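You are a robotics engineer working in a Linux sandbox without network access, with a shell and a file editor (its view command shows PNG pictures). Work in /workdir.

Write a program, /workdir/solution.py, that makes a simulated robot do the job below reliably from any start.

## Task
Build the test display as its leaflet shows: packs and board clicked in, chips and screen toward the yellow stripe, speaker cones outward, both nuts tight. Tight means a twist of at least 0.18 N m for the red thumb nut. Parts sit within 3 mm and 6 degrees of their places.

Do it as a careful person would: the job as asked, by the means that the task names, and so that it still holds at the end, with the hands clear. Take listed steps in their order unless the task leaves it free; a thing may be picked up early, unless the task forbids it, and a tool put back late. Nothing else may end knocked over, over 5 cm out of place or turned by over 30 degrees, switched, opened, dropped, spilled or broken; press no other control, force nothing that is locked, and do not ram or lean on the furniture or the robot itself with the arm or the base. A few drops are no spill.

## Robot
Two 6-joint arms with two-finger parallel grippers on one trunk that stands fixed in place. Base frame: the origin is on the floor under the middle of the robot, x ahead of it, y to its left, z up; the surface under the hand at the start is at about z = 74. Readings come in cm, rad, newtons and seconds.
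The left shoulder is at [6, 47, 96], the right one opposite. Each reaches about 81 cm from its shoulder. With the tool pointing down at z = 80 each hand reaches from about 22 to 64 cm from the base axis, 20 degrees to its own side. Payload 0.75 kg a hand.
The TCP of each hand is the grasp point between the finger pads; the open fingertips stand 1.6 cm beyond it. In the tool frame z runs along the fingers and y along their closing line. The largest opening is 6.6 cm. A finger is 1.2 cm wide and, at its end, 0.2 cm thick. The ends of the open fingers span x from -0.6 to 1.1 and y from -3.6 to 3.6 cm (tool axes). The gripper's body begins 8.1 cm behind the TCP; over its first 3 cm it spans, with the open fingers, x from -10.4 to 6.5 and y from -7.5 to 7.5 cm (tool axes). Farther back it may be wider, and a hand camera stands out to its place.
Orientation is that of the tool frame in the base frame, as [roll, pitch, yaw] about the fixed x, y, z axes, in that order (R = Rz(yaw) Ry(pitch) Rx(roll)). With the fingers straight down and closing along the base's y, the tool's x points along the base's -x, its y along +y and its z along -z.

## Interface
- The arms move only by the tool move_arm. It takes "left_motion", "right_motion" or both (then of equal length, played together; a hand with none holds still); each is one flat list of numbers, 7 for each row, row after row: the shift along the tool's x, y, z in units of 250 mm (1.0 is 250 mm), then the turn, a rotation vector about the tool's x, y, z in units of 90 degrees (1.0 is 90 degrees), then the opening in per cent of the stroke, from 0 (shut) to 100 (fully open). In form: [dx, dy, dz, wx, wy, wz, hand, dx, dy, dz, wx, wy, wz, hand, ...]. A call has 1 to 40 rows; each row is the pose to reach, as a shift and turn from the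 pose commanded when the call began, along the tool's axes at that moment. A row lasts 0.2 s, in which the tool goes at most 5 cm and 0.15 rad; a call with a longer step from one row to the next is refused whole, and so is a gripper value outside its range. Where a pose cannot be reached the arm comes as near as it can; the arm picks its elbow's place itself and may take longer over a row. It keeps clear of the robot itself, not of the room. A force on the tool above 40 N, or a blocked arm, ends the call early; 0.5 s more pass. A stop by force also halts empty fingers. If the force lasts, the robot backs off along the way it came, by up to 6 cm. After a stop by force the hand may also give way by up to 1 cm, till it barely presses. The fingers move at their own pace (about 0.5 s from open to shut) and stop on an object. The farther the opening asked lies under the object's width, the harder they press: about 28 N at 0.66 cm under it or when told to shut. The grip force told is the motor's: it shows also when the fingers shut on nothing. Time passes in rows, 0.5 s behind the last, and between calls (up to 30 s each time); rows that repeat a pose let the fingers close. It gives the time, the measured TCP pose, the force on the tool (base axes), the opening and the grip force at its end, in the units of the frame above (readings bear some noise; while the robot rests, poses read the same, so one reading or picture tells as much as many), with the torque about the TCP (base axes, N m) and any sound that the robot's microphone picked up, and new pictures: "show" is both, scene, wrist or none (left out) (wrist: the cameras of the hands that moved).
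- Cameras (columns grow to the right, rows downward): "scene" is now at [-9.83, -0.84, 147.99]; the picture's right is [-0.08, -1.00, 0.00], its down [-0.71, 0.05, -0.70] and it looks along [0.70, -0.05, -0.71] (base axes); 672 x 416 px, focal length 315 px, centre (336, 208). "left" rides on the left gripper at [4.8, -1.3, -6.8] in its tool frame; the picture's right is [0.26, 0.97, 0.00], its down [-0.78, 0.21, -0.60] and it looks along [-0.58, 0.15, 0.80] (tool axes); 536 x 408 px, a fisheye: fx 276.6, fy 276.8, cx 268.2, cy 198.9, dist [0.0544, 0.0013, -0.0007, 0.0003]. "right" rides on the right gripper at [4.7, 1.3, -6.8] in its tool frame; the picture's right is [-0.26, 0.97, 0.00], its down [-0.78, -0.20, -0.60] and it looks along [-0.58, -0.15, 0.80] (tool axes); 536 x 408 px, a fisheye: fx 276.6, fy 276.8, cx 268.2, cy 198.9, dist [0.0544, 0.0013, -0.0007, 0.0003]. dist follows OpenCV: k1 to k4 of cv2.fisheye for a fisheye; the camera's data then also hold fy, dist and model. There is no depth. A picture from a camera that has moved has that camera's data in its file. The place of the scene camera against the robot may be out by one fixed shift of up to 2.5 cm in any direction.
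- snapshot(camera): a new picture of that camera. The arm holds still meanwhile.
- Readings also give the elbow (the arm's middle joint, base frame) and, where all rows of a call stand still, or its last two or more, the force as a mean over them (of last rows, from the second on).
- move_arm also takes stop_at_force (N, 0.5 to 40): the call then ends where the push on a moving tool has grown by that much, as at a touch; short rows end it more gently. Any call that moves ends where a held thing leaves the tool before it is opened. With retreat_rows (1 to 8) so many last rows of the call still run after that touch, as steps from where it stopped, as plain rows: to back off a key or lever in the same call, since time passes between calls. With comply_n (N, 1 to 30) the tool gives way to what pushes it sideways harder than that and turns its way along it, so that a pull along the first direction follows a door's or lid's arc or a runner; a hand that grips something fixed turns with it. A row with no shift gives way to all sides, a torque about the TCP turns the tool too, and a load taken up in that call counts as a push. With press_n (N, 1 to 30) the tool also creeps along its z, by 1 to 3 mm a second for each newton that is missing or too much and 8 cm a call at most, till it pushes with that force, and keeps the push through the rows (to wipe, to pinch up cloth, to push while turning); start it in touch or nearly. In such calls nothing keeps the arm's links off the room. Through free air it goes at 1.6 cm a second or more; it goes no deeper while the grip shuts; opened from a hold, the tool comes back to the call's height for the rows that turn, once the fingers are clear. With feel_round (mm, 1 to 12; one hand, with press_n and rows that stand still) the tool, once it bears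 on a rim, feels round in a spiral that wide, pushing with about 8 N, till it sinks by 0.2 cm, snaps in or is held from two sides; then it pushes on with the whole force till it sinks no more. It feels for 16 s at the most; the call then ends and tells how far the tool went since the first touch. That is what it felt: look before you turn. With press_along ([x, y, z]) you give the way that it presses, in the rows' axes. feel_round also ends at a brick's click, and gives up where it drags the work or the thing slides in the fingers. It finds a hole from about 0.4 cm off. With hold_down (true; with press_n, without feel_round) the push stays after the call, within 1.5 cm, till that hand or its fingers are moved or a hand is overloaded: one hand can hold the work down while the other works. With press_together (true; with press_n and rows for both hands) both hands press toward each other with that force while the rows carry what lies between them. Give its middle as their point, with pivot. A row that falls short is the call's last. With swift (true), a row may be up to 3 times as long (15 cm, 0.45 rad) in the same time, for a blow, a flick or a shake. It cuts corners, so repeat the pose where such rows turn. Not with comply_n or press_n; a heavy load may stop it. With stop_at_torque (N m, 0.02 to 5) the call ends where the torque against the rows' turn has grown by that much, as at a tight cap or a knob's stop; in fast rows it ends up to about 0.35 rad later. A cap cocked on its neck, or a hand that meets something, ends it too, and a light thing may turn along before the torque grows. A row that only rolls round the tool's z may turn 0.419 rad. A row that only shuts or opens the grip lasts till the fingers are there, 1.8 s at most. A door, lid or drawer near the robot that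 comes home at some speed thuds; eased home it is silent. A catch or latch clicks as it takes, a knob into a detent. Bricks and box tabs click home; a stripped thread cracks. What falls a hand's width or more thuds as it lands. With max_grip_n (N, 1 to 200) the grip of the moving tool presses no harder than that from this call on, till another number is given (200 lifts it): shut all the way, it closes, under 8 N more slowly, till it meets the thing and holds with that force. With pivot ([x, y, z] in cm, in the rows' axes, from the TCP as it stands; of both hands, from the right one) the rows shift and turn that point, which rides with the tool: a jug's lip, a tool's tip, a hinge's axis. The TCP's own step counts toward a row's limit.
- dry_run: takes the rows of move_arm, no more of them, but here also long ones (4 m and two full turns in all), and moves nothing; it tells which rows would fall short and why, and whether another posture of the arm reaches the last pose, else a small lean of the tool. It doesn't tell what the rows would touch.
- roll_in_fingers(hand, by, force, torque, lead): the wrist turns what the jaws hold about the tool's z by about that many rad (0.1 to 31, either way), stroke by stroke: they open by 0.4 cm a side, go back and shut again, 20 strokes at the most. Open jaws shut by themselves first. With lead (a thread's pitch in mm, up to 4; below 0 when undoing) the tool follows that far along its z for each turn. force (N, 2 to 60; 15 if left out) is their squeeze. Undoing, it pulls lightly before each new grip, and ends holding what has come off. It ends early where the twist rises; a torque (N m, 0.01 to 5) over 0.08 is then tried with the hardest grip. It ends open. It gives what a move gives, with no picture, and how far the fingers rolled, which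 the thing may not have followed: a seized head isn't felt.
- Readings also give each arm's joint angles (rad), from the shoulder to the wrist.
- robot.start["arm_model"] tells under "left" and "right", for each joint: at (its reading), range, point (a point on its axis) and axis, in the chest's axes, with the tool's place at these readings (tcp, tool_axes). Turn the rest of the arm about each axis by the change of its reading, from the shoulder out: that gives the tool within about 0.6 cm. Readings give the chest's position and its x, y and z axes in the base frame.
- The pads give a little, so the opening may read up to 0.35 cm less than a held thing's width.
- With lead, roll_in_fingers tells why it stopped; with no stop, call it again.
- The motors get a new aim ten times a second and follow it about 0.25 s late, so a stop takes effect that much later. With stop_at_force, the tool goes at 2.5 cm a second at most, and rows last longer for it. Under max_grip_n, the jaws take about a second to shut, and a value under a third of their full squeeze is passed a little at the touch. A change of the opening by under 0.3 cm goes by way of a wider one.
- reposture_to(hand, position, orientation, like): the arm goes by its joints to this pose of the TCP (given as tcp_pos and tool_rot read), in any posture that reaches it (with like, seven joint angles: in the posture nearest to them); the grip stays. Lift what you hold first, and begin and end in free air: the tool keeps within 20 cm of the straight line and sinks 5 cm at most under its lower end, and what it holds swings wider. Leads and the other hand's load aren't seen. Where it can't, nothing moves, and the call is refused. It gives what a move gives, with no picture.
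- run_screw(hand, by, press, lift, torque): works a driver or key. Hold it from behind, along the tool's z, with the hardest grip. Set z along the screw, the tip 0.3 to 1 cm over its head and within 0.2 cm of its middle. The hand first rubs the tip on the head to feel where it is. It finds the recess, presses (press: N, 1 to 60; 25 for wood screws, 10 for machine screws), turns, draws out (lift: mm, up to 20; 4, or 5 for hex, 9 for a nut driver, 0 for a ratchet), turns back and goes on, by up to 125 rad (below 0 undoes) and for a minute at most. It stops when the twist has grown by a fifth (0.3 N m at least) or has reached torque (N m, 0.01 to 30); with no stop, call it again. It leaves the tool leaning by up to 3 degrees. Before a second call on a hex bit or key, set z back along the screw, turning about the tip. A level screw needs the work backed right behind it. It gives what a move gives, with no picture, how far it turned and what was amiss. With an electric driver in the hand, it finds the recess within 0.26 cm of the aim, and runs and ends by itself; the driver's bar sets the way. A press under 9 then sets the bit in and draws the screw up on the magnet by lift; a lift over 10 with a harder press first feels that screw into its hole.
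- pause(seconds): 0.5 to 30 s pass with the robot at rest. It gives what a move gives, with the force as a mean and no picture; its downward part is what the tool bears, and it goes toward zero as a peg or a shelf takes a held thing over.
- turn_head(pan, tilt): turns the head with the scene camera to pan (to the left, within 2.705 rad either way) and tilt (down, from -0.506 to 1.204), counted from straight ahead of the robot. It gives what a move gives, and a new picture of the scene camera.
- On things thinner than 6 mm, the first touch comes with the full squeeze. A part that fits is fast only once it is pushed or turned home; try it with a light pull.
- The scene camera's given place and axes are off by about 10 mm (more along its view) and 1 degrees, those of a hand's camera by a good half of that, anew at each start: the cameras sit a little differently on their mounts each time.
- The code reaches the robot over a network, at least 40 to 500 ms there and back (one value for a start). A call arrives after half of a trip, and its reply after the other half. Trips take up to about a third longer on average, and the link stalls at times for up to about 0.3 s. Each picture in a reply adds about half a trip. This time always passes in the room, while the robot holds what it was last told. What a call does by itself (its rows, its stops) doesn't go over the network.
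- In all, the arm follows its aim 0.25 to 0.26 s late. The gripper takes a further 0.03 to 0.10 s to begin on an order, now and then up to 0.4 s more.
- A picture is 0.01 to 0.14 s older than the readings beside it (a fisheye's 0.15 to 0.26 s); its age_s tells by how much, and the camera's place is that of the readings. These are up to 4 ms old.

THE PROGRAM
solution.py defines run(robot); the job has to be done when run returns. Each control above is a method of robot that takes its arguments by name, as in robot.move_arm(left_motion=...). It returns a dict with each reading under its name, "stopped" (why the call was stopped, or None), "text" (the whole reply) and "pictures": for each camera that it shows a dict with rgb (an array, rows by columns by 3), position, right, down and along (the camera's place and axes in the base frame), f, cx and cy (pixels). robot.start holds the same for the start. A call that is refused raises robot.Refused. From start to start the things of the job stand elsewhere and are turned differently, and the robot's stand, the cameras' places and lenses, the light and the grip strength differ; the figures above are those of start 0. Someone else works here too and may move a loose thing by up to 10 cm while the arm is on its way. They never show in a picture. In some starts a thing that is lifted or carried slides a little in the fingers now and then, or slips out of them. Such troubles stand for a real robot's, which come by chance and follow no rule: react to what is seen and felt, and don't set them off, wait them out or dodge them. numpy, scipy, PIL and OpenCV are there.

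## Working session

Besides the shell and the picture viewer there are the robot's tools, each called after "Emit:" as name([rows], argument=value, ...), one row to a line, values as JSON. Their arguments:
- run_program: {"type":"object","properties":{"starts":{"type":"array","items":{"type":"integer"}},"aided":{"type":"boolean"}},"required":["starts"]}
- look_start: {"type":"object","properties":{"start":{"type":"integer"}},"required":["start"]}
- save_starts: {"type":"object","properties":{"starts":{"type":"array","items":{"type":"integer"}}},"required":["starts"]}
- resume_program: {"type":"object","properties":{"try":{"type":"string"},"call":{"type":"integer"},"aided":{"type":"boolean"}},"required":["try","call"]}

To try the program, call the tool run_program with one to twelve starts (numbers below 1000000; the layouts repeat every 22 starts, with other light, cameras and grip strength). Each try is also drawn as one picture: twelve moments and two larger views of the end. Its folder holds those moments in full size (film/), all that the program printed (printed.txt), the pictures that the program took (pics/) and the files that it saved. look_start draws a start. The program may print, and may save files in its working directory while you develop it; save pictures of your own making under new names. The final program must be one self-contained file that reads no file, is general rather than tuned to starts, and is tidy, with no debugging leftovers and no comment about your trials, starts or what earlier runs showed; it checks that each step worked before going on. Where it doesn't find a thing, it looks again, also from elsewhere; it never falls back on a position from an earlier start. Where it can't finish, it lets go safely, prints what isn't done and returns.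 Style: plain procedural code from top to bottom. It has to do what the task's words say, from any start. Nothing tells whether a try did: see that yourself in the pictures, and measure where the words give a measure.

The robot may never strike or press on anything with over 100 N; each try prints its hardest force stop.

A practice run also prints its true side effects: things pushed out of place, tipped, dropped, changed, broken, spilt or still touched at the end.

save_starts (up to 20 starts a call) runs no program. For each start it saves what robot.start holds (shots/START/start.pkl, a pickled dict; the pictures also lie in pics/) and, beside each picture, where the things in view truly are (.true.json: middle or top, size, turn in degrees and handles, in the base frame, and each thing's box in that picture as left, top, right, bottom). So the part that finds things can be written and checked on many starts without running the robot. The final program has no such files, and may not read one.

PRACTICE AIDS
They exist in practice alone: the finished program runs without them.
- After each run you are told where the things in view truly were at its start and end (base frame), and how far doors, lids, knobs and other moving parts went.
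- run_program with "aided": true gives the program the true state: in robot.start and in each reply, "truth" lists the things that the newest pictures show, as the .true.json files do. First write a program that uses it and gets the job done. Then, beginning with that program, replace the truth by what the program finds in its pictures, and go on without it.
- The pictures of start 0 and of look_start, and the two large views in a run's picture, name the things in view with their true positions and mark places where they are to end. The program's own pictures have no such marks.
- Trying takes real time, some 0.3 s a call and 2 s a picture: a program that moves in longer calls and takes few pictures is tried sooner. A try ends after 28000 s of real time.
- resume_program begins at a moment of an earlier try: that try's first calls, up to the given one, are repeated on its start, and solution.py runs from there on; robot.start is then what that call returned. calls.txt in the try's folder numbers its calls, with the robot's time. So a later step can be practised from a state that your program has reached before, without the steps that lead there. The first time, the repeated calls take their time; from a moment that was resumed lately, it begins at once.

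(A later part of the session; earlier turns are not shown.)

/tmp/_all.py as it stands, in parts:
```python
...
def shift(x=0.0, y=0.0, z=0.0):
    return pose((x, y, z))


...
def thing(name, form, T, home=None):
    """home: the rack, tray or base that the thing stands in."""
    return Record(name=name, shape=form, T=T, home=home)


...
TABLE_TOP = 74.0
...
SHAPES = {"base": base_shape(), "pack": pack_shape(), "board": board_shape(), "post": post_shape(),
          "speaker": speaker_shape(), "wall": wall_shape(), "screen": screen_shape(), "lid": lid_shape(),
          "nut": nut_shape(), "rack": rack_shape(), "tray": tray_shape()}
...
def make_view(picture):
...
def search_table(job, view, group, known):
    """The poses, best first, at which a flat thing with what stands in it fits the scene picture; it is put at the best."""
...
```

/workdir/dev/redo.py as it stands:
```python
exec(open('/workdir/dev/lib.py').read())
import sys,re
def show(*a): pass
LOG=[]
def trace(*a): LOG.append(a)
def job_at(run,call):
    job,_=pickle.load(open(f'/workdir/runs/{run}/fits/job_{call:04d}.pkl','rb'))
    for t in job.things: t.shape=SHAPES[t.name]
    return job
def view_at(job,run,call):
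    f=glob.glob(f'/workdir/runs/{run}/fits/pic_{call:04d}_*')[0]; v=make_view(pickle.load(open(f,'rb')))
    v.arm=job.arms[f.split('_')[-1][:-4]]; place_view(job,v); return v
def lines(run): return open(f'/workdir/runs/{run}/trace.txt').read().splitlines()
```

Emit:
run_program(starts=[75,77,79,80,81,83,85,91,93,98,100,114])

```text
start 75: the program ran to its end; ended at 1421 s after 628 calls; force stops 0; side effects: none; picture: runs/025_start75/film.png
truly, at the start (base frame, cm): screen panel middle [32.2, 17.7, 78.6], turned -89.0 degrees; back wall middle [53.2, 18.1, 78.6], turned -89.0 degrees; display lid middle [50.8, -3.9, 76.7], turned -78.0 degrees; slotted post middle [43.9, -20.5, 78.8], turned -95.0 degrees; slotted post middle [43.3, -27.5, 78.8], turned -95.0 degrees; slotted post middle [49.4, -21.0, 78.8], turned -95.0 degrees; slotted post middle [48.8, -28.0, 78.8], turned -95.0 degrees; speaker plate middle [46.5, 22.0, 78.6], turned -89.0 degrees; speaker plate middle [46.6, 13.8, 78.6], turned -89.0 degrees; driver board middle [38.9, 17.8, 77.9], turned -89.0 degrees; battery pack middle [39.4, -19.1, 77.9], turned 72.0 degrees; red thumb nut middle [29.1, -21.5, 75.3], turned 102.0 degrees; battery pack middle [32.0, -17.4, 77.9], turned 166.0 degrees; red thumb nut middle [28.8, -26.3, 75.3], turned 85.0 degrees; post board middle [38.6, -23.6, 75.2], turned -95.0 degrees; panel rack middle [42.7, 17.9, 74.8], turned -89.0 degrees
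truly, at the end (base frame, cm): screen panel middle [32.5, -4.5, 79.8], turned -91.0 degrees; display lid middle [35.5, -4.5, 85.0], turned -91.0 degrees; slotted post middle [32.6, 2.3, 79.5], turned 0.0 degrees; slotted post middle [32.3, -11.3, 79.5], turned -1.0 degrees; slotted post middle [38.6, 2.2, 79.5], turned -91.0 degrees; speaker plate middle [35.6, 1.9, 79.8], turned 179.0 degrees; speaker plate middle [35.4, -11.0, 79.8], turned -1.0 degrees; red thumb nut middle [32.6, 2.3, 84.9], turned 52.0 degrees; red thumb nut middle [38.3, -11.4, 84.9], turned 178.0 degrees; filter hood middle [38.5, 49.2, 84.0], turned 90.0 degrees; clean filter middle [31.0, 34.7, 77.1], turned 90.0 degrees; clogged filter middle [38.5, 49.2, 82.9], turned 90.0 degrees; fume extractor middle [38.5, 49.2, 81.8], turned -90.0 degrees; post board middle [38.3, -23.7, 75.2], turned -95.0 degrees; red scrap tray middle [45.5, 34.2, 75.8], turned -90.0 degrees; panel rack middle [42.5, 17.8, 74.8], turned -89.0 degrees
The display is built.

start 77: the program ran to its end; ended at 1449 s after 650 calls; force stops 0; side effects: none; picture: runs/025_start77/film.png
truly, at the start (base frame, cm): screen panel middle [30.9, 18.0, 78.6], turned -95.0 degrees; back wall middle [51.8, 16.3, 78.6], turned -95.0 degrees; display lid middle [51.9, -6.5, 76.7], turned -82.0 degrees; slotted post middle [49.5, -20.2, 78.8], turned -89.0 degrees; slotted post middle [49.7, -27.2, 78.8], turned -89.0 degrees; slotted post middle [55.0, -20.1, 78.8], turned -89.0 degrees; slotted post middle [55.1, -27.1, 78.8], turned -89.0 degrees; speaker plate middle [45.6, 20.9, 78.6], turned -95.0 degrees; speaker plate middle [44.9, 12.7, 78.6], turned -95.0 degrees; driver board middle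 [37.6, 17.5, 77.9], turned -95.0 degrees; battery pack middle [42.0, -20.3, 77.9], turned -89.0 degrees; red thumb nut middle [32.8, -22.0, 75.3], turned -15.0 degrees; battery pack middle [42.2, -27.5, 77.9], turned -89.0 degrees; red thumb nut middle [37.8, -29.4, 75.3], turned 109.0 degrees; post board middle [44.6, -23.9, 75.2], turned -89.0 degrees; display base middle [35.5, -4.5, 79.8], turned -90.0 degrees
truly, at the end (base frame, cm): screen panel middle [32.6, -4.6, 79.8], turned -90.0 degrees; display lid middle [35.5, -4.6, 85.0], turned -91.0 degrees; slotted post middle [32.6, 2.3, 79.5], turned 0.0 degrees; slotted post middle [38.6, 2.2, 79.5], turned 0.0 degrees; slotted post middle [32.5, -11.4, 79.5], turned 180.0 degrees; speaker plate middle [35.6, 1.9, 79.8], turned 180.0 degrees; red thumb nut middle [32.6, 2.3, 84.9], turned -32.0 degrees; red thumb nut middle [38.5, -11.4, 84.9], turned 172.0 degrees; filter hood middle [38.5, 49.2, 84.0], turned 90.0 degrees; clean filter middle [31.0, 34.7, 77.1], turned 90.0 degrees; clogged filter middle [38.5, 49.2, 82.9], turned 90.0 degrees; fume extractor middle [38.5, 49.2, 81.8], turned -90.0 degrees; red scrap tray middle [45.5, 34.2, 75.8], turned -90.0 degrees; post board middle [44.6, -23.9, 75.2], turned -89.0 degrees; panel rack middle [41.3, 17.2, 74.8], turned -95.0 degrees; display base middle [35.5, -4.6, 79.8], turned -90.0 degrees
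front left post: the post slipped out
The display is built.

start 79: the program ran to its end; ended at 1707 s after 663 calls; force stops 0; side effects: none; picture: runs/025_start79/film.png
truly, at the start (base frame, cm): screen panel middle [30.6, 13.8, 78.6], turned -90.0 degrees; back wall middle [51.6, 13.7, 78.6], turned -90.0 degrees; display lid middle [49.3, -4.0, 76.7], turned -87.0 degrees; slotted post middle [44.0, -20.0, 78.8], turned -94.0 degrees; slotted post middle [43.5, -27.0, 78.8], turned -94.0 degrees; slotted post middle [49.4, -20.4, 78.8], turned -94.0 degrees; slotted post middle [49.0, -27.3, 78.8], turned -94.0 degrees; speaker plate middle [45.0, 17.8, 78.6], turned -90.0 degrees; speaker plate middle [44.9, 9.6, 78.6], turned -90.0 degrees; driver board middle [37.3, 13.8, 77.9], turned -90.0 degrees; battery pack middle [36.5, -19.3, 77.9], turned -94.0 degrees; red thumb nut middle [29.5, -19.0, 75.3], turned 86.0 degrees; battery pack middle [30.2, -23.7, 75.6], turned -123.0 degrees; red thumb nut middle [39.0, -28.2, 75.3], turned -55.0 degrees; panel rack middle [41.1, 13.7, 74.8], turned -90.0 degrees; display base middle [35.5, -4.5, 79.8], turned -90.0 degrees
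truly, at the end (base frame, cm): screen panel middle [32.5, -4.5, 79.8], turned -91.0 degrees; display lid middle [35.5, -4.5, 85.0], turned -91.0 degrees; slotted post middle [32.5, 2.3, 79.5], turned 0.0 degrees; slotted post middle [32.4, -11.3, 79.5], turned 0.0 degrees; speaker plate middle [35.4, -11.0, 79.8], turned 0.0 degrees; red thumb nut middle [32.5, 2.3, 84.9], turned 42.0 degrees; red thumb nut middle [38.4, -11.3, 84.9], turned 94.0 degrees; filter hood middle [38.5, 49.2, 84.0], turned 90.0 degrees; clean filter middle [31.0, 34.7, 77.1], turned 90.0 degrees; clogged filter middle [38.5, 49.2, 82.9], turned 90.0 degrees; fume extractor middle [38.5, 49.2, 81.8], turned -90.0 degrees; post board middle [38.5, -23.3, 75.2], turned -94.0 degrees; red scrap tray middle [45.5, 34.2, 75.8], turned -90.0 degrees; panel rack middle [41.1, 13.8, 74.8], turned -91.0 degrees; display base middle [35.5, -4.5, 79.8], turned -90.0 degrees
The display is built.

start 80: the program ran to its end; ended at 1097 s after 468 calls; force stops 0; side effects: none; picture: runs/025_start80/film.png
truly, at the start (base frame, cm): screen panel middle [31.3, 25.5, 78.6], turned -93.0 degrees; back wall middle [52.3, 24.4, 78.6], turned -93.0 degrees; display lid middle [50.9, 3.4, 76.7], turned -95.0 degrees; slotted post middle [47.6, -11.9, 78.8], turned -92.0 degrees; slotted post middle [47.7, -19.0, 78.9], turned -94.0 degrees; slotted post middle [53.1, -12.1, 78.8], turned -92.0 degrees; slotted post middle [52.9, -19.1, 78.8], turned -92.0 degrees; speaker plate middle [45.8, 28.8, 78.6], turned -93.0 degrees; speaker plate middle [45.4, 20.6, 78.6], turned -93.0 degrees; driver board middle [38.0, 25.1, 77.9], turned -93.0 degrees; battery pack middle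 [40.2, -11.6, 77.9], turned -92.0 degrees; red thumb nut middle [32.6, -13.5, 75.3], turned 103.0 degrees; battery pack middle [43.8, -17.9, 77.7], turned 79.0 degrees; red thumb nut middle [32.9, -18.4, 75.3], turned 88.0 degrees; post board middle [42.5, -15.2, 75.2], turned -92.0 degrees; display base middle [35.5, 5.5, 79.8], turned -90.0 degrees
truly, at the end (base frame, cm): screen panel middle [31.3, 25.5, 78.6], turned -93.0 degrees; back wall middle [52.3, 24.4, 78.6], turned -93.0 degrees; display lid middle [50.9, 3.4, 76.7], turned -95.0 degrees; slotted post middle [47.6, -11.9, 78.8], turned -92.0 degrees; slotted post middle [47.3, -19.0, 78.8], turned -95.0 degrees; slotted post middle [53.1, -12.1, 78.8], turned -92.0 degrees; slotted post middle [52.9, -19.1, 78.8], turned -92.0 degrees; speaker plate middle [45.8, 28.8, 78.6], turned -93.0 degrees; speaker plate middle [45.4, 20.6, 78.6], turned -93.0 degrees; driver board middle [38.0, 25.1, 77.9], turned -93.0 degrees; battery pack middle [26.1, 8.8, 75.9], turned 41.0 degrees; red thumb nut middle [32.5, -13.6, 75.3], turned 104.0 degrees; battery pack middle [25.7, -2.5, 75.0], turned 170.0 degrees; red thumb nut middle [32.9, -18.6, 75.3], turned 88.0 degrees; clean filter middle [31.0, 44.7, 77.1], turned 90.0 degrees; filter hood middle [38.5, 59.2, 84.0], turned 90.0 degrees
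pack: the pack does not go in
pack: the pack does not go in
left pack: the pack is not seen in the hand
pack: the pack is not seen in the hand
left pack: the left arm was stopped: stopped in row 1 (right hand): the held thing left the tool; the commanded pose is now the measured one
left pack: no way to take a pack
left pack: no way to take a pack
left pack: no way to take a pack
left pack: no way to take a pack
left pack: no way to take a pack
left pack: no way to take a pack
left pack: no way to take a pack
Not done: left pack, right pack, driver board, back left post, back right post, front left post, front right post, right speaker, left speaker, back wall, screen, lid, front left nut, back right nut

start 81: the program ran to its end; ended at 1742 s after 683 calls; force stops 0; side effects: none; picture: runs/025_start81/film.png
truly, at the start (base frame, cm): screen panel middle [29.7, 22.1, 78.6], turned -93.0 degrees; back wall middle [50.7, 21.2, 78.6], turned -93.0 degrees; display lid middle [53.7, -0.5, 76.7], turned -85.0 degrees; slotted post middle [45.5, -16.9, 78.8], turned -88.0 degrees; slotted post middle [45.7, -23.9, 78.8], turned -88.0 degrees; slotted post middle [51.0, -16.8, 78.8], turned -89.0 degrees; slotted post middle [51.1, -23.8, 78.8], turned -89.0 degrees; speaker plate middle [44.2, 25.6, 78.6], turned -93.0 degrees; speaker plate middle [43.9, 17.4, 78.6], turned -93.0 degrees; driver board middle [36.4, 21.8, 77.9], turned -93.0 degrees; battery pack middle [43.3, -19.7, 75.6], turned 36.0 degrees; red thumb nut middle [31.0, -17.1, 75.3], turned 91.0 degrees; battery pack middle [38.1, -24.1, 77.9], turned -89.0 degrees; red thumb nut middle [31.1, -24.1, 75.3], turned 91.0 degrees; display base middle [40.5, 0.5, 79.8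], turned -90.0 degrees; post board middle [40.6, -20.5, 75.2], turned -89.0 degrees
truly, at the end (base frame, cm): screen panel middle [37.5, 0.5, 79.8], turned -91.0 degrees; display lid middle [40.4, 0.4, 85.0], turned -91.0 degrees; slotted post middle [43.5, 7.2, 79.5], turned -91.0 degrees; slotted post middle [37.4, -6.4, 79.5], turned 0.0 degrees; slotted post middle [37.5, 7.3, 79.5], turned -91.0 degrees; speaker plate middle [40.5, 6.9, 79.8], turned 180.0 degrees; red thumb nut middle [37.5, 7.3, 84.9], turned -144.0 degrees; red thumb nut middle [43.4, -6.4, 84.9], turned -172.0 degrees; clean filter middle [36.0, 39.7, 77.1], turned 90.0 degrees; filter hood middle [43.5, 54.2, 84.0], turned 90.0 degrees; clogged filter middle [43.5, 54.2, 82.9], turned 90.0 degrees; panel rack middle [40.2, 21.7, 74.8], turned -93.0 degrees; fume extractor middle [43.5, 54.2, 81.8], turned -90.0 degrees; post board middle [40.6, -20.5, 75.2], turned -90.0 degrees; red scrap tray middle [50.5, 39.2, 75.8], turned -90.0 degrees
The display is built.

start 83: the program ran to its end; ended at 1672 s after 638 calls; force stops 0; side effects: none; picture: runs/025_start83/film.png
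truly, at the start (base frame, cm): screen panel middle [30.7, 10.6, 78.6], turned -93.0 degrees; back wall middle [51.7, 9.6, 78.6], turned -93.0 degrees; display lid middle [51.7, -9.2, 76.7], turned -94.0 degrees; slotted post middle [54.7, -25.0, 78.9], turned -94.0 degrees; slotted post middle [54.2, -32.1, 78.9], turned -90.0 degrees; slotted post middle [59.9, -25.5, 78.8], turned -94.0 degrees; slotted post middle [59.5, -32.5, 78.8], turned -94.0 degrees; speaker plate middle [45.2, 14.0, 78.6], turned -93.0 degrees; speaker plate middle [44.9, 5.8, 78.6], turned -93.0 degrees; driver board middle [37.4, 10.3, 77.9], turned -93.0 degrees; battery pack middle [50.8, -25.7, 77.8], turned -76.0 degrees; red thumb nut middle [39.9, -24.2, 75.3], turned 86.0 degrees; battery pack middle [50.1, -33.6, 77.5], turned 90.0 degrees; red thumb nut middle [40.4, -28.8, 75.3], turned -173.0 degrees; display base middle [40.5, -9.5, 79.8], turned -90.0 degrees; panel rack middle [41.2, 10.1, 74.8], turned -93.0 degrees
truly, at the end (base frame, cm): screen panel middle [37.3, -9.6, 79.8], turned -91.0 degrees; display lid middle [40.4, -9.6, 85.0], turned -91.0 degrees; slotted post middle [37.4, -2.8, 79.5], turned 0.0 degrees; slotted post middle [43.2, -16.5, 79.5], turned -1.0 degrees; slotted post middle [37.2, -16.4, 79.5], turned -2.0 degrees; slotted post middle [43.4, -2.8, 79.5], turned -1.0 degrees; speaker plate middle [40.3, -3.2, 79.8], turned 179.0 degrees; speaker plate middle [40.2, -16.1, 79.8], turned -1.0 degrees; red thumb nut middle [43.2, -16.5, 84.9], turned -149.0 degrees; red thumb nut middle [37.4, -2.8, 84.9], turned -164.0 degrees; hood nut middle [43.5, 44.2, 88.9], turned -90.0 degrees; filter hood middle [43.5, 44.2, 84.0], turned 90.0 degrees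; clogged filter middle [43.5, 44.2, 82.9], turned 90.0 degrees; clean filter middle [36.0, 29.7, 77.1], turned 90.0 degrees; fume extractor middle [43.5, 44.2, 81.8], turned -90.0 degrees; post board middle [48.7, -28.4, 75.2], turned -94.0 degrees
The display is built.

start 85: the program ran to its end; ended at 1751 s after 715 calls; force stops 0; side effects: none; picture: runs/025_start85/film.png
truly, at the start (base frame, cm): screen panel middle [31.4, 19.1, 78.6], turned -91.0 degrees; back wall middle [52.4, 18.8, 78.6], turned -91.0 degrees; display lid middle [52.8, 0.2, 76.7], turned -80.0 degrees; slotted post middle [52.3, -15.9, 78.8], turned -97.0 degrees; slotted post middle [51.4, -22.8, 78.8], turned -97.0 degrees; slotted post middle [57.8, -16.6, 78.8], turned -97.0 degrees; slotted post middle [56.9, -23.5, 78.8], turned -97.0 degrees; speaker plate middle [45.8, 23.0, 78.6], turned -91.0 degrees; speaker plate middle [45.7, 14.8, 78.6], turned -91.0 degrees; driver board middle [38.1, 19.0, 77.9], turned -91.0 degrees; battery pack middle [44.9, -14.9, 77.9], turned -97.0 degrees; red thumb nut middle [41.0, -15.0, 75.3], turned 178.0 degrees; battery pack middle [48.5, -13.4, 77.9], turned 83.0 degrees; red thumb nut middle [38.9, -19.8, 75.3], turned 56.0 degrees; display base middle [40.5, 0.5, 79.8], turned -90.0 degrees; post board middle [46.9, -18.7, 75.2], turned -97.0 degrees
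truly, at the end (base frame, cm): screen panel middle [37.4, 0.6, 79.8], turned -91.0 degrees; display lid middle [40.5, 0.5, 85.0], turned -91.0 degrees; slotted post middle [37.6, 7.4, 79.5], turned 0.0 degrees; slotted post middle [37.3, -6.2, 79.5], turned -1.0 degrees; slotted post middle [43.5, 7.3, 79.5], turned -1.0 degrees; speaker plate middle [40.5, 7.0, 79.8], turned 179.0 degrees; red thumb nut middle [37.6, 7.4, 84.9], turned 85.0 degrees; red thumb nut middle [43.3, -6.3, 84.9], turned -79.0 degrees; clean filter middle [36.0, 39.7, 77.1], turned 90.0 degrees; filter hood middle [43.5, 54.2, 84.0], turned 90.0 degrees; fume extractor middle [43.5, 54.2, 81.8], turned -90.0 degrees; panel rack middle [41.7, 19.1, 74.8], turned -91.0 degrees; red scrap tray middle [50.5, 39.2, 75.8], turned -90.0 degrees; post board middle [46.7, -18.9, 75.2], turned -97.0 degrees
back left post: the post is not where it was
back left post: the post is not where it was
front left nut: the grip on the nut is amiss
The display is built.

start 91: the program ran to its end; ended at 1698 s after 678 calls; force stops 0; side effects: none; picture: runs/025_start91/film.png
truly, at the start (base frame, cm): screen panel middle [34.9, 13.1, 78.6], turned -89.0 degrees; back wall middle [55.9, 13.4, 78.6], turned -89.0 degrees; display lid middle [53.0, -9.6, 76.7], turned -96.0 degrees; slotted post middle [50.6, -25.7, 78.8], turned -89.0 degrees; slotted post middle [50.8, -32.7, 78.8], turned -89.0 degrees; slotted post middle [56.1, -25.6, 78.8], turned -89.0 degrees; slotted post middle [56.3, -32.6, 78.8], turned -89.0 degrees; speaker plate middle [49.2, 17.4, 78.6], turned -89.0 degrees; speaker plate middle [49.3, 9.2, 78.6], turned -89.0 degrees; driver board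 middle [41.6, 13.2, 77.9], turned -89.0 degrees; battery pack middle [36.5, -22.7, 75.6], turned 96.0 degrees; red thumb nut middle [36.1, -26.1, 75.3], turned 91.0 degrees; battery pack middle [43.3, -33.0, 77.9], turned -89.0 degrees; red thumb nut middle [36.3, -33.1, 75.3], turned 91.0 degrees; panel rack middle [45.4, 13.2, 74.8], turned -89.0 degrees; display base middle [40.5, -9.5, 79.8], turned -90.0 degrees
truly, at the end (base frame, cm): screen panel middle [37.3, -9.4, 79.8], turned -91.0 degrees; display lid middle [40.4, -9.5, 85.0], turned 89.0 degrees; slotted post middle [37.3, -16.3, 79.5], turned 1.0 degrees; slotted post middle [37.4, -2.7, 79.5], turned -1.0 degrees; slotted post middle [43.3, -16.4, 79.5], turned 1.0 degrees; speaker plate middle [40.3, -16.0, 79.8], turned -1.0 degrees; red thumb nut middle [37.4, -2.7, 84.9], turned -158.0 degrees; red thumb nut middle [43.3, -16.4, 84.9], turned -40.0 degrees; hood nut middle [43.5, 44.2, 88.9], turned -90.0 degrees; filter hood middle [43.5, 44.2, 84.0], turned 90.0 degrees; clean filter middle [36.0, 29.7, 77.1], turned 90.0 degrees; clogged filter middle [43.5, 44.2, 82.9], turned 90.0 degrees; fume extractor middle [43.5, 44.2, 81.8], turned -90.0 degrees; post board middle [45.6, -29.4, 75.2], turned -89.0 degrees; red scrap tray middle [50.5, 29.2, 75.8], turned -90.0 degrees; panel rack middle [45.1, 13.4, 74.8], turned -89.0 degrees
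right pack: the hand does not get round the pack
The display is built.

start 93: the program ran to its end; ended at 1612 s after 666 calls; force stops 0; side effects: none; picture: runs/025_start93/film.png
truly, at the start (base frame, cm): screen panel middle [33.3, 22.6, 78.6], turned -93.0 degrees; back wall middle [54.3, 21.6, 78.6], turned -93.0 degrees; display lid middle [56.1, 1.2, 76.7], turned -82.0 degrees; slotted post middle [48.3, -14.7, 78.8], turned -83.0 degrees; slotted post middle [49.2, -21.7, 78.8], turned -83.0 degrees; slotted post middle [53.8, -14.0, 78.8], turned -83.0 degrees; slotted post middle [54.7, -21.0, 78.8], turned -83.0 degrees; speaker plate middle [47.8, 26.0, 78.6], turned -93.0 degrees; speaker plate middle [47.4, 17.8, 78.6], turned -93.0 degrees; driver board middle [40.0, 22.3, 77.9], turned -93.0 degrees; battery pack middle [40.9, -15.6, 77.9], turned -83.0 degrees; red thumb nut middle [34.0, -16.5, 75.3], turned 97.0 degrees; battery pack middle [45.8, -22.7, 77.9], turned 104.0 degrees; red thumb nut middle [41.8, -23.8, 75.7], turned -152.0 degrees; post board middle [43.8, -18.8, 75.2], turned -83.0 degrees; display base middle [40.5, 0.5, 79.8], turned -90.0 degrees
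truly, at the end (base frame, cm): screen panel middle [37.6, 0.5, 79.8], turned -91.0 degrees; display lid middle [40.5, 0.6, 85.0], turned -91.0 degrees; slotted post middle [37.5, -6.3, 79.5], turned -1.0 degrees; slotted post middle [37.6, 7.3, 79.5], turned -90.0 degrees; slotted post middle [43.6, 7.3, 79.5], turned -90.0 degrees; speaker plate middle [40.6, 7.0, 79.8], turned 179.0 degrees; red thumb nut middle [37.6, 7.3, 84.9], turned 98.0 degrees; red thumb nut middle [43.4, -6.3, 84.9], turned 86.0 degrees; clean filter middle [36.0, 39.7, 77.1], turned 90.0 degrees; filter hood middle [43.5, 54.2, 84.0], turned 90.0 degrees; clogged filter middle [43.5, 54.2, 82.9], turned 90.0 degrees; fume extractor middle [43.5, 54.2, 81.8], turned -90.0 degrees; panel rack middle [43.7, 22.2, 74.8], turned -93.0 degrees; post board middle [43.6, -18.8, 75.2], turned -83.0 degrees; red scrap tray middle [50.5, 39.2, 75.8], turned -90.0 degrees
The display is built.

start 98: the program ran to its end; ended at 1692 s after 688 calls; force stops 0; side effects: none; picture: runs/025_start98/film.png
truly, at the start (base frame, cm): screen panel middle [38.4, 16.4, 78.6], turned -86.0 degrees; back wall middle [59.3, 17.8, 78.6], turned -86.0 degrees; display lid middle [59.2, -5.2, 76.7], turned -85.0 degrees; slotted post middle [56.0, -20.2, 78.8], turned -95.0 degrees; slotted post middle [55.5, -27.2, 78.8], turned -95.0 degrees; slotted post middle [61.5, -20.7, 78.8], turned -95.0 degrees; slotted post middle [61.0, -27.6, 78.8], turned -95.0 degrees; speaker plate middle [52.4, 21.4, 78.6], turned -86.0 degrees; speaker plate middle [53.0, 13.3, 78.6], turned -86.0 degrees; driver board middle [45.1, 16.8, 77.9], turned -86.0 degrees; battery pack middle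 [40.4, -27.5, 77.9], turned 137.0 degrees; red thumb nut middle [43.9, -18.8, 75.3], turned 157.0 degrees; battery pack middle [48.0, -26.7, 77.9], turned -95.0 degrees; red thumb nut middle [52.0, -24.7, 75.3], turned -5.0 degrees; post board middle [50.8, -23.3, 75.2], turned -95.0 degrees; display base middle [45.5, -4.5, 79.8], turned -90.0 degrees
truly, at the end (base frame, cm): screen panel middle [42.6, -4.5, 79.8], turned -90.0 degrees; display lid middle [45.6, -4.6, 85.0], turned -90.0 degrees; slotted post middle [42.6, 2.3, 79.5], turned 0.0 degrees; slotted post middle [42.6, -11.3, 79.5], turned -90.0 degrees; red thumb nut middle [48.6, -11.3, 84.9], turned 128.0 degrees; red thumb nut middle [42.5, 2.3, 84.9], turned 70.0 degrees; clean filter middle [41.0, 34.7, 77.1], turned 90.0 degrees; hood nut middle [48.5, 49.2, 88.9], turned -90.0 degrees; filter hood middle [48.5, 49.2, 84.0], turned 90.0 degrees; clogged filter middle [48.5, 49.2, 82.9], turned 90.0 degrees; fume extractor middle [48.5, 49.2, 81.8], turned -90.0 degrees; post board middle [50.5, -23.5, 75.2], turned -95.0 degrees; panel rack middle [48.7, 17.3, 74.8], turned -86.0 degrees; red scrap tray middle [55.5, 34.2, 75.8], turned -90.0 degrees
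The display is built.

start 100: the program ran to its end; ended at 1681 s after 669 calls; force stops 0; side effects: none; picture: runs/025_start100/film.png
truly, at the start (base frame, cm): screen panel middle [29.7, 23.9, 78.6], turned -90.0 degrees; back wall middle [50.7, 23.8, 78.6], turned -90.0 degrees; display lid middle [51.1, 5.0, 76.7], turned -91.0 degrees; slotted post middle [46.3, -16.3, 78.8], turned -95.0 degrees; slotted post middle [45.7, -23.3, 78.8], turned -95.0 degrees; slotted post middle [51.8, -16.8, 78.8], turned -95.0 degrees; slotted post middle [51.2, -23.8, 78.8], turned -95.0 degrees; speaker plate middle [44.0, 27.9, 78.6], turned -90.0 degrees; speaker plate middle [44.0, 19.7, 78.6], turned -90.0 degrees; driver board middle [36.4, 23.8, 77.9], turned -90.0 degrees; battery pack middle [38.9, -15.6, 77.9], turned -95.0 degrees; red thumb nut middle [31.9, -15.1, 75.3], turned 85.0 degrees; battery pack middle [31.5, -19.0, 75.6], turned 92.0 degrees; red thumb nut middle [29.4, -26.0, 75.1], turned 50.0 degrees; panel rack middle [40.2, 23.8, 74.8], turned -90.0 degrees; display base middle [35.5, 0.5, 79.8], turned -90.0 degrees
truly, at the end (base frame, cm): screen panel middle [32.5, 0.5, 79.8], turned -91.0 degrees; back wall middle [38.5, 0.4, 79.8], turned 89.0 degrees; display lid middle [35.4, 0.5, 85.0], turned -91.0 degrees; slotted post middle [32.5, 7.3, 79.5], turned -91.0 degrees; slotted post middle [32.4, -6.3, 79.5], turned -1.0 degrees; slotted post middle [38.5, 7.2, 79.5], turned -91.0 degrees; slotted post middle [38.4, -6.4, 79.5], turned -1.0 degrees; speaker plate middle [35.5, 6.9, 79.8], turned 180.0 degrees; red thumb nut middle [32.5, 7.3, 84.9], turned 17.0 degrees; red thumb nut middle [38.4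, -6.4, 84.9], turned 108.0 degrees; clean filter middle [31.0, 39.7, 77.1], turned 90.0 degrees; filter hood middle [38.5, 54.2, 84.0], turned 90.0 degrees; clogged filter middle [38.5, 54.2, 82.9], turned 90.0 degrees; fume extractor middle [38.5, 54.2, 81.8], turned -90.0 degrees; panel rack middle [40.0, 23.9, 74.8], turned -90.0 degrees; red scrap tray middle [45.5, 39.2, 75.8], turned -90.0 degrees
The display is built.

start 114: the program ran to its end; ended at 1997 s after 821 calls; force stops 0; side effects: none; picture: runs/025_start114/film.png
truly, at the start (base frame, cm): screen panel middle [39.5, 24.8, 78.6], turned -82.0 degrees; back wall middle [60.3, 27.7, 78.6], turned -82.0 degrees; display lid middle [59.9, 6.0, 76.7], turned -93.0 degrees; slotted post middle [50.6, -9.4, 78.8], turned -83.0 degrees; slotted post middle [51.5, -16.4, 78.8], turned -83.0 degrees; slotted post middle [56.0, -8.7, 78.8], turned -83.0 degrees; slotted post middle [57.0, -15.7, 78.8], turned -83.0 degrees; speaker plate middle [53.2, 30.9, 78.6], turned -82.0 degrees; speaker plate middle [54.3, 22.8, 78.6], turned -82.0 degrees; driver board middle [46.2, 25.8, 77.9], turned -82.0 degrees; battery pack middle [43.1, -10.3, 77.9], turned -83.0 degrees; red thumb nut middle [36.2, -11.3, 75.3], turned 97.0 degrees; battery pack middle [47.3, -12.2, 77.9], turned 107.0 degrees; red thumb nut middle [35.3, -16.9, 75.3], turned -124.0 degrees; display base middle [45.5, 5.5, 79.8], turned -90.0 degrees; post board middle [46.1, -13.6, 75.2], turned -83.0 degrees
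truly, at the end (base frame, cm): screen panel middle [42.5, 5.5, 79.8], turned -90.0 degrees; display lid middle [45.5, 5.5, 85.0], turned -91.0 degrees; slotted post middle [42.5, 12.3, 79.5], turned 0.0 degrees; slotted post middle [48.5, 12.2, 79.5], turned -89.0 degrees; slotted post middle [42.4, -1.3, 79.5], turned 0.0 degrees; speaker plate middle [45.5, 11.9, 79.8], turned 180.0 degrees; red thumb nut middle [42.5, 12.3, 84.9], turned -62.0 degrees; red thumb nut middle [48.5, -1.4, 84.9], turned 81.0 degrees; clean filter middle [41.0, 44.7, 77.1], turned 90.0 degrees; filter hood middle [48.5, 59.2, 84.0], turned 90.0 degrees; panel rack middle [49.9, 26.3, 74.8], turned -82.0 degrees; fume extractor middle [48.5, 59.2, 81.8], turned -90.0 degrees; post board middle [45.7, -13.7, 75.2], turned -83.0 degrees; red scrap tray middle [55.5, 44.2, 75.8], turned -90.0 degrees
The display is built.
```

```bash
cd /workdir; ls runs/025_start80 runs/025_start80/pics | head -30; ls runs/025_start80/pics | wc -l; cut -c1-130 runs/025_start80/calls.txt | sed -n 30,140p
```

```text
runs/025_start80:
calls.txt
film
film.png
pics
printed.txt
solution.py

runs/025_start80/pics:
000_left.json
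000_left.png
000_right.json
000_right.png
000_scene.json
000_scene.png
004_scene.json
004_scene.png
007_left.json
007_left.png
009_left.json
009_left.png
012_left.json
012_left.png
014_left.json
014_left.png
018_right.json
018_right.png
021_right.json
021_right.png
023_right.json
296
30 81.8 s snapshot
31 84.9 s move_arm
32 85.3 s snapshot
33 89.2 s move_arm
34 89.5 s snapshot
35 93.0 s move_arm
36 93.4 s snapshot
37 109.9 s move_arm
38 110.2 s snapshot
39 113.2 s move_arm
40 113.6 s snapshot
41 115.7 s move_arm
42 118.0 s move_arm
43 119.9 s move_arm
44 121.5 s move_arm
45 126.5 s move_arm
46 126.8 s snapshot
47 131.9 s move_arm
48 133.8 s move_arm
49 134.2 s snapshot
50 134.8 s snapshot
51 136.9 s move_arm
52 138.4 s move_arm
53 140.5 s move_arm
54 143.6 s move_arm
55 146.6 s move_arm
56 150.1 s move_arm
57 151.6 s move_arm
58 153.3 s move_arm
59 153.7 s snapshot
60 154.2 s snapshot
61 157.1 s move_arm
62 160.2 s move_arm
63 163.2 s move_arm
64 166.7 s move_arm
65 168.2 s move_arm
66 169.9 s move_arm
67 170.2 s snapshot
68 170.8 s snapshot
69 173.0 s move_arm
70 174.4 s move_arm
71 175.9 s move_arm
72 178.0 s move_arm
73 181.1 s move_arm
74 184.2 s move_arm
75 187.7 s move_arm
76 189.2 s move_arm
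77 190.9 s move_arm
78 191.3 s snapshot
79 191.9 s snapshot
80 194.0 s move_arm
81 195.5 s move_arm
82 197.6 s move_arm
83 200.7 s move_arm
84 203.7 s move_arm
85 206.8 s move_arm
86 210.3 s move_arm
87 211.8 s move_arm
88 213.5 s move_arm
89 213.8 s snapshot
90 214.4 s snapshot
91 216.6 s move_arm
92 218.7 s move_arm
93 221.8 s move_arm
94 224.8 s move_arm
95 228.3 s move_arm
96 229.8 s move_arm
97 231.4 s move_arm
98 231.8 s snapshot
99 232.4 s snapshot
100 234.6 s move_arm
101 236.7 s move_arm
102 239.8 s move_arm
103 242.8 s move_arm
104 245.9 s move_arm
105 249.5 s move_arm
106 251.2 s move_arm
107 252.9 s move_arm
108 254.6 s move_arm
109 256.2 s move_arm
110 257.9 s move_arm
111 259.6 s move_arm
112 261.2 s move_arm
113 261.6 s snapshot
114 262.2 s snapshot
115 264.3 s move_arm
116 264.7 s snapshot
117 265.3 s snapshot
118 267.5 s move_arm
119 268.9 s move_arm
120 271.0 s move_arm
121 274.1 s move_arm
122 277.2 s move_arm
123 280.7 s move_arm
124 282.3 s move_arm
125 284.0 s move_arm
126 285.7 s move_arm
127 287.4 s move_arm
128 289.1 s move_arm
129 290.8 s move_arm
130 295.3 s move_arm
131 299.6 s move_arm
132 304.9 s move_arm
133 307.9 s move_arm
134 308.3 s snapshot
135 314.7 s move_arm
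136 315.1 s snapshot
137 318.7 s move_arm
138 320.4 s move_arm
139 320.8 s snapshot
140 321.4 s snapshot
```

View /workdir/runs/025_start80/film.png

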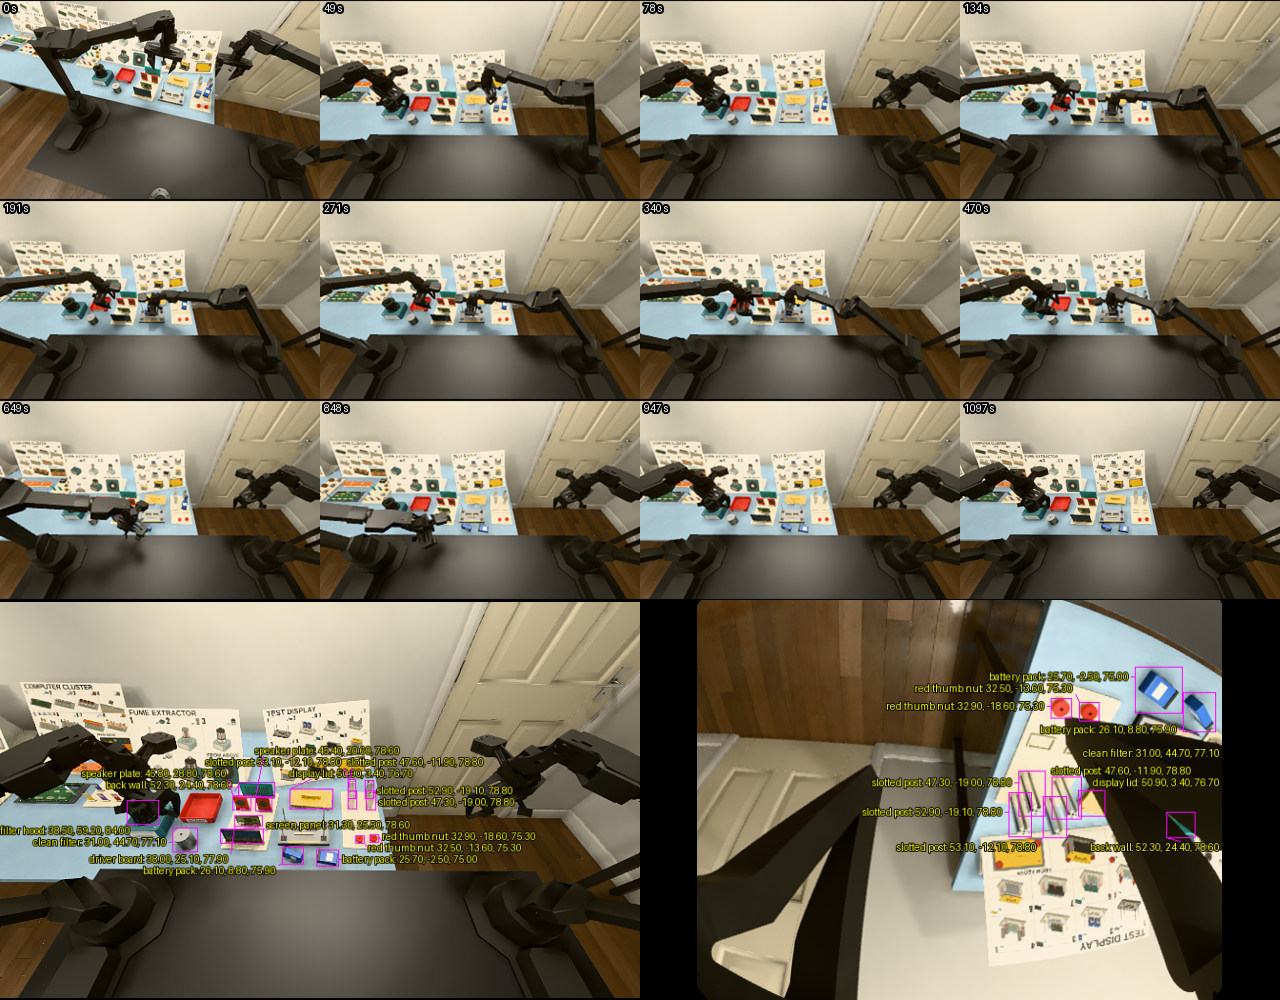

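```bash
cd /workdir && ls runs/025_start80/pics/*.png | sed -n 1,40p | xargs -n1 basename | tr '\n' ' '; python3 - <<'E'
import cv2,numpy as np,glob
d='runs/025_start80/pics/'
fs=[glob.glob(d+'%03d_*.png'%k)[0] for k in (4,49,50,59,60,113)]
ims=[cv2.resize(cv2.imread(f),(670,510),interpolation=cv2.INTER_CUBIC) for f in fs]
cv2.imwrite('v/m.png',np.vstack([np.hstack(ims[:3]),np.hstack(ims[3:])]))
print(fs)
E
```

```text
000_left.png 000_right.png 000_scene.png 004_scene.png 007_left.png 009_left.png 012_left.png 014_left.png 018_right.png 021_right.png 023_right.png 026_right.png 028_right.png 033_left.png 035_left.png 039_right.png 042_right.png 044_right.png 047_right.png 050_right.png 052_right.png 060_right.png 064_left.png 065_right.png 076_left.png 077_right.png 086_left.png 087_right.png 099_left.png 100_right.png 111_left.png 112_right.png 122_left.png 123_right.png 139_left.png 140_right.png 142_left.png 143_right.png 163_left.png 165_right.png Traceback (most recent call last):
  File "<stdin>", line 3, in <module>
IndexError: list index out of range
```

```bash
cd /workdir && python3 - <<'E'
import cv2,numpy as np,glob
d='runs/025_start80/pics/'
fs=[glob.glob(d+'%03d_*.png'%k)[0] for k in (4,64,65,76,77,139)]
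ims=[cv2.resize(cv2.imread(f),(670,510),interpolation=cv2.INTER_CUBIC) for f in fs]
cv2.imwrite('v/m.png',np.vstack([np.hstack(ims[:3]),np.hstack(ims[3:])]))
print(fs)
E
cat dev/t61.py; cat runs/025_start80/pics/007_left.json | head -c 900
```

```text
['runs/025_start80/pics/004_scene.png', 'runs/025_start80/pics/064_left.png', 'runs/025_start80/pics/065_right.png', 'runs/025_start80/pics/076_left.png', 'runs/025_start80/pics/077_right.png', 'runs/025_start80/pics/139_left.png']
exec(open('/workdir/dev/redo.py').read())
import time
for run in sys.argv[1:]:
  for f in sorted(glob.glob(f'runs/{run}/fits/pic_*_scene.pkl'))[:3]:
    view=make_view(pickle.load(open(f,'rb'))); job=Record(things=[],back=np.inf,side=np.inf); LOG.clear(); t0=time.time()
    for name, level in (("base", 0), ("rack", 0), ("tray", 0), ("lid", LID_LEVEL)):
        carrier = thing(name, SHAPES[name], shift(z=TABLE_TOP + level))
        group = [carrier] + [thing(part, SHAPES[part], carrier.T @ shift(x, y, STOCK_LEVEL), carrier) for part, x, y in STOCK.get(name, [])]
        search_table(job, view, group, job.things); job.things+=group; job.back, job.side = job.things[0].T[:2, 3] + KIT_EXTENT
    b=job.things[0].T[:2,3]
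    print(run[9:],'%.0fs'%(time.time()-t0),' || '.join(n+' '+'; '.join('%.2f (%.0f %.0f) %.0f'%(l[2],*(l[3]-b),l[4]) for l in [l for l in LOG if l[1]==n][:3 if n=='tray' else 2]) for n in('base','rack','tray','lid')),flush=True)
{"position": [19.58, 15.29, 103.33], "right": [0.4581, 0.889, 0.0007], "down": [0.6804, -0.3511, 0.6432], "along": [0.572, -0.2942, -0.7657], "f": 276.6, "cx": 268.2, "cy": 198.9, "fy": 276.8, "dist": [0.0544, 0.0013, -0.0007, 0.0003], "model": "fisheye", "age_s": 0.224}
```

View /workdir/v/m.png

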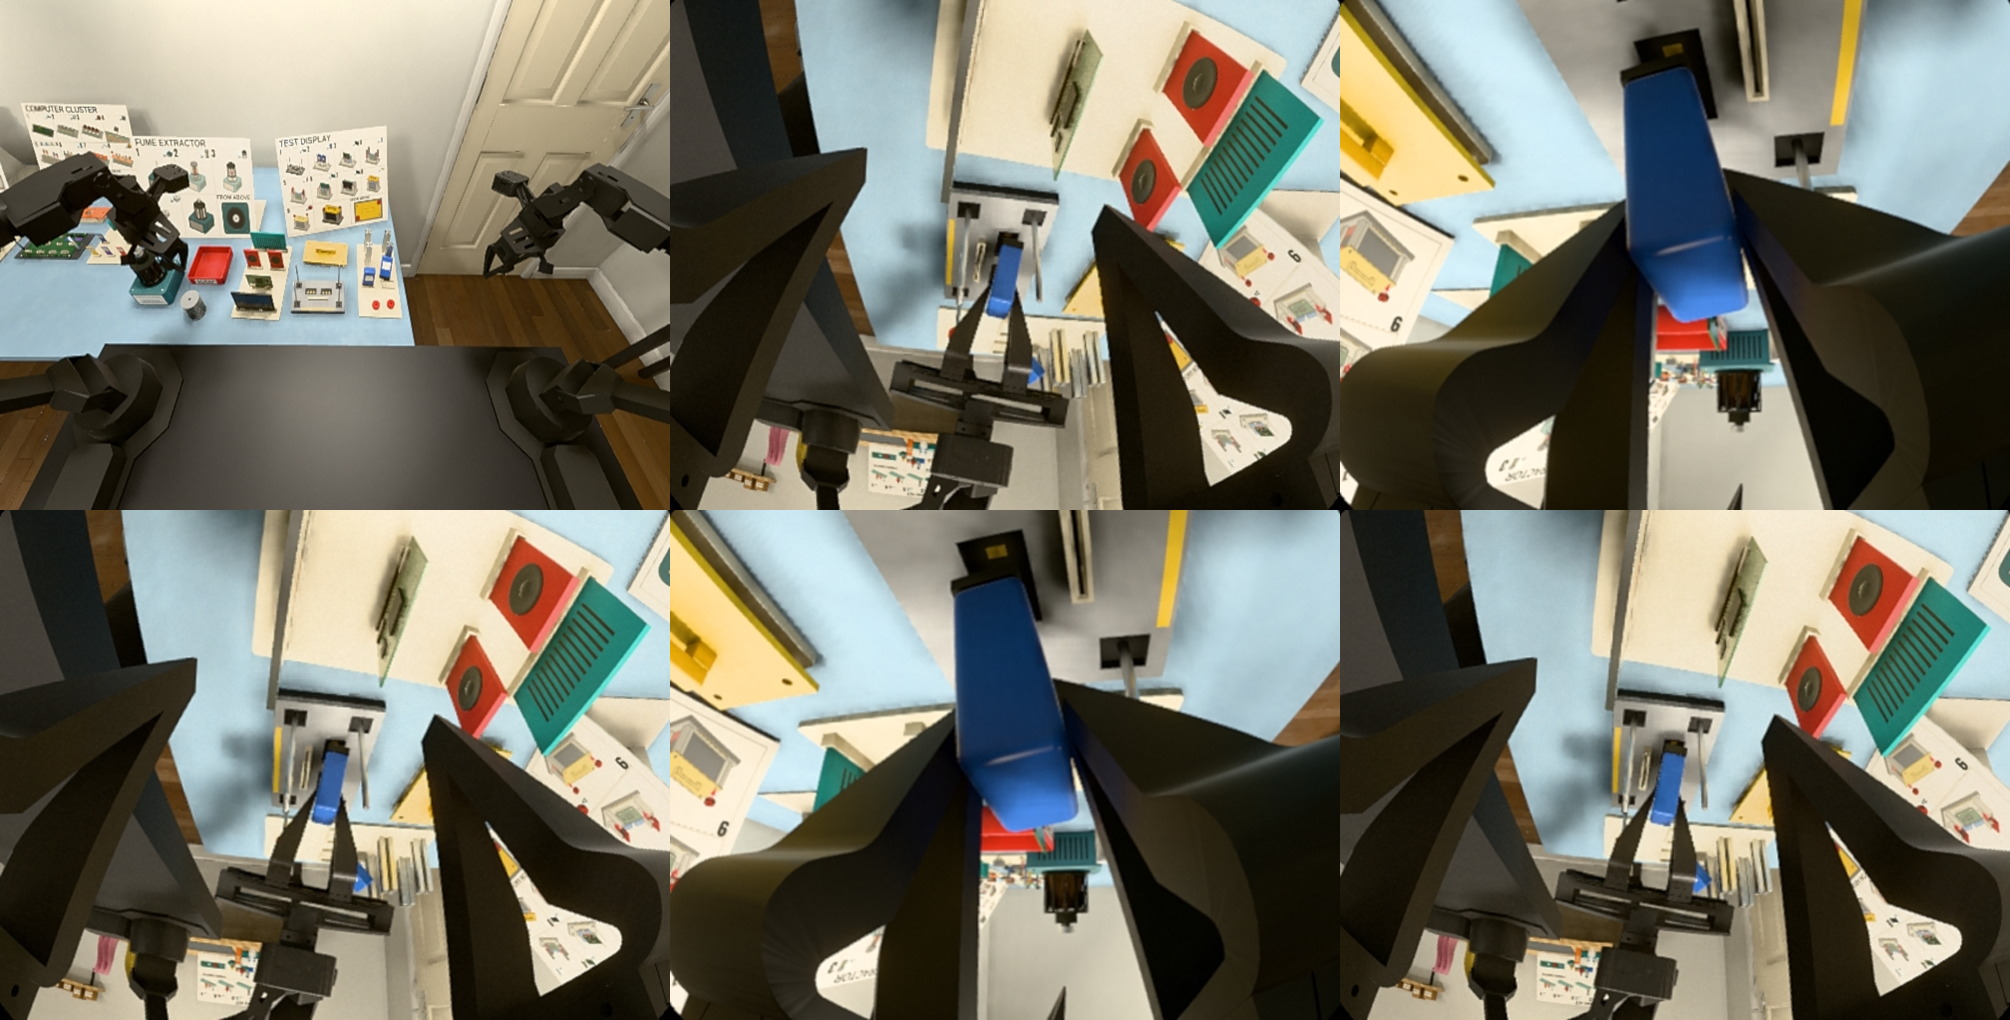

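```bash
cd /workdir && cat > dev/t65.py <<'E'
exec(open('/workdir/dev/lib.py').read())
import json
LOG=[]
def trace(*a): LOG.append(a)
def load(f):
    p=json.load(open(f[:-4]+'.json')); p['rgb']=cv2.imread(f)[...,::-1].copy(); return p
for f in sys.argv[1:]:
    view=make_view(load(f)); LOG.clear()
    b=thing('base',SHAPES['base'],shift(z=TABLE_TOP)); search_table(Record(back=np.inf,side=np.inf),view,[b],[])
    print(f[5:],'; '.join('%.2f (%.1f %.1f) %.0f'%(l[2],*l[3],l[4]) for l in LOG[:3]),flush=True)
E
python3 dev/t65.py runs/025_start80/pics/004_scene.png
```

```text
025_start80/pics/004_scene.png 0.74 (37.7 5.8) -1; 0.54 (37.7 5.7) 179; 0.36 (43.0 26.3) -3
```

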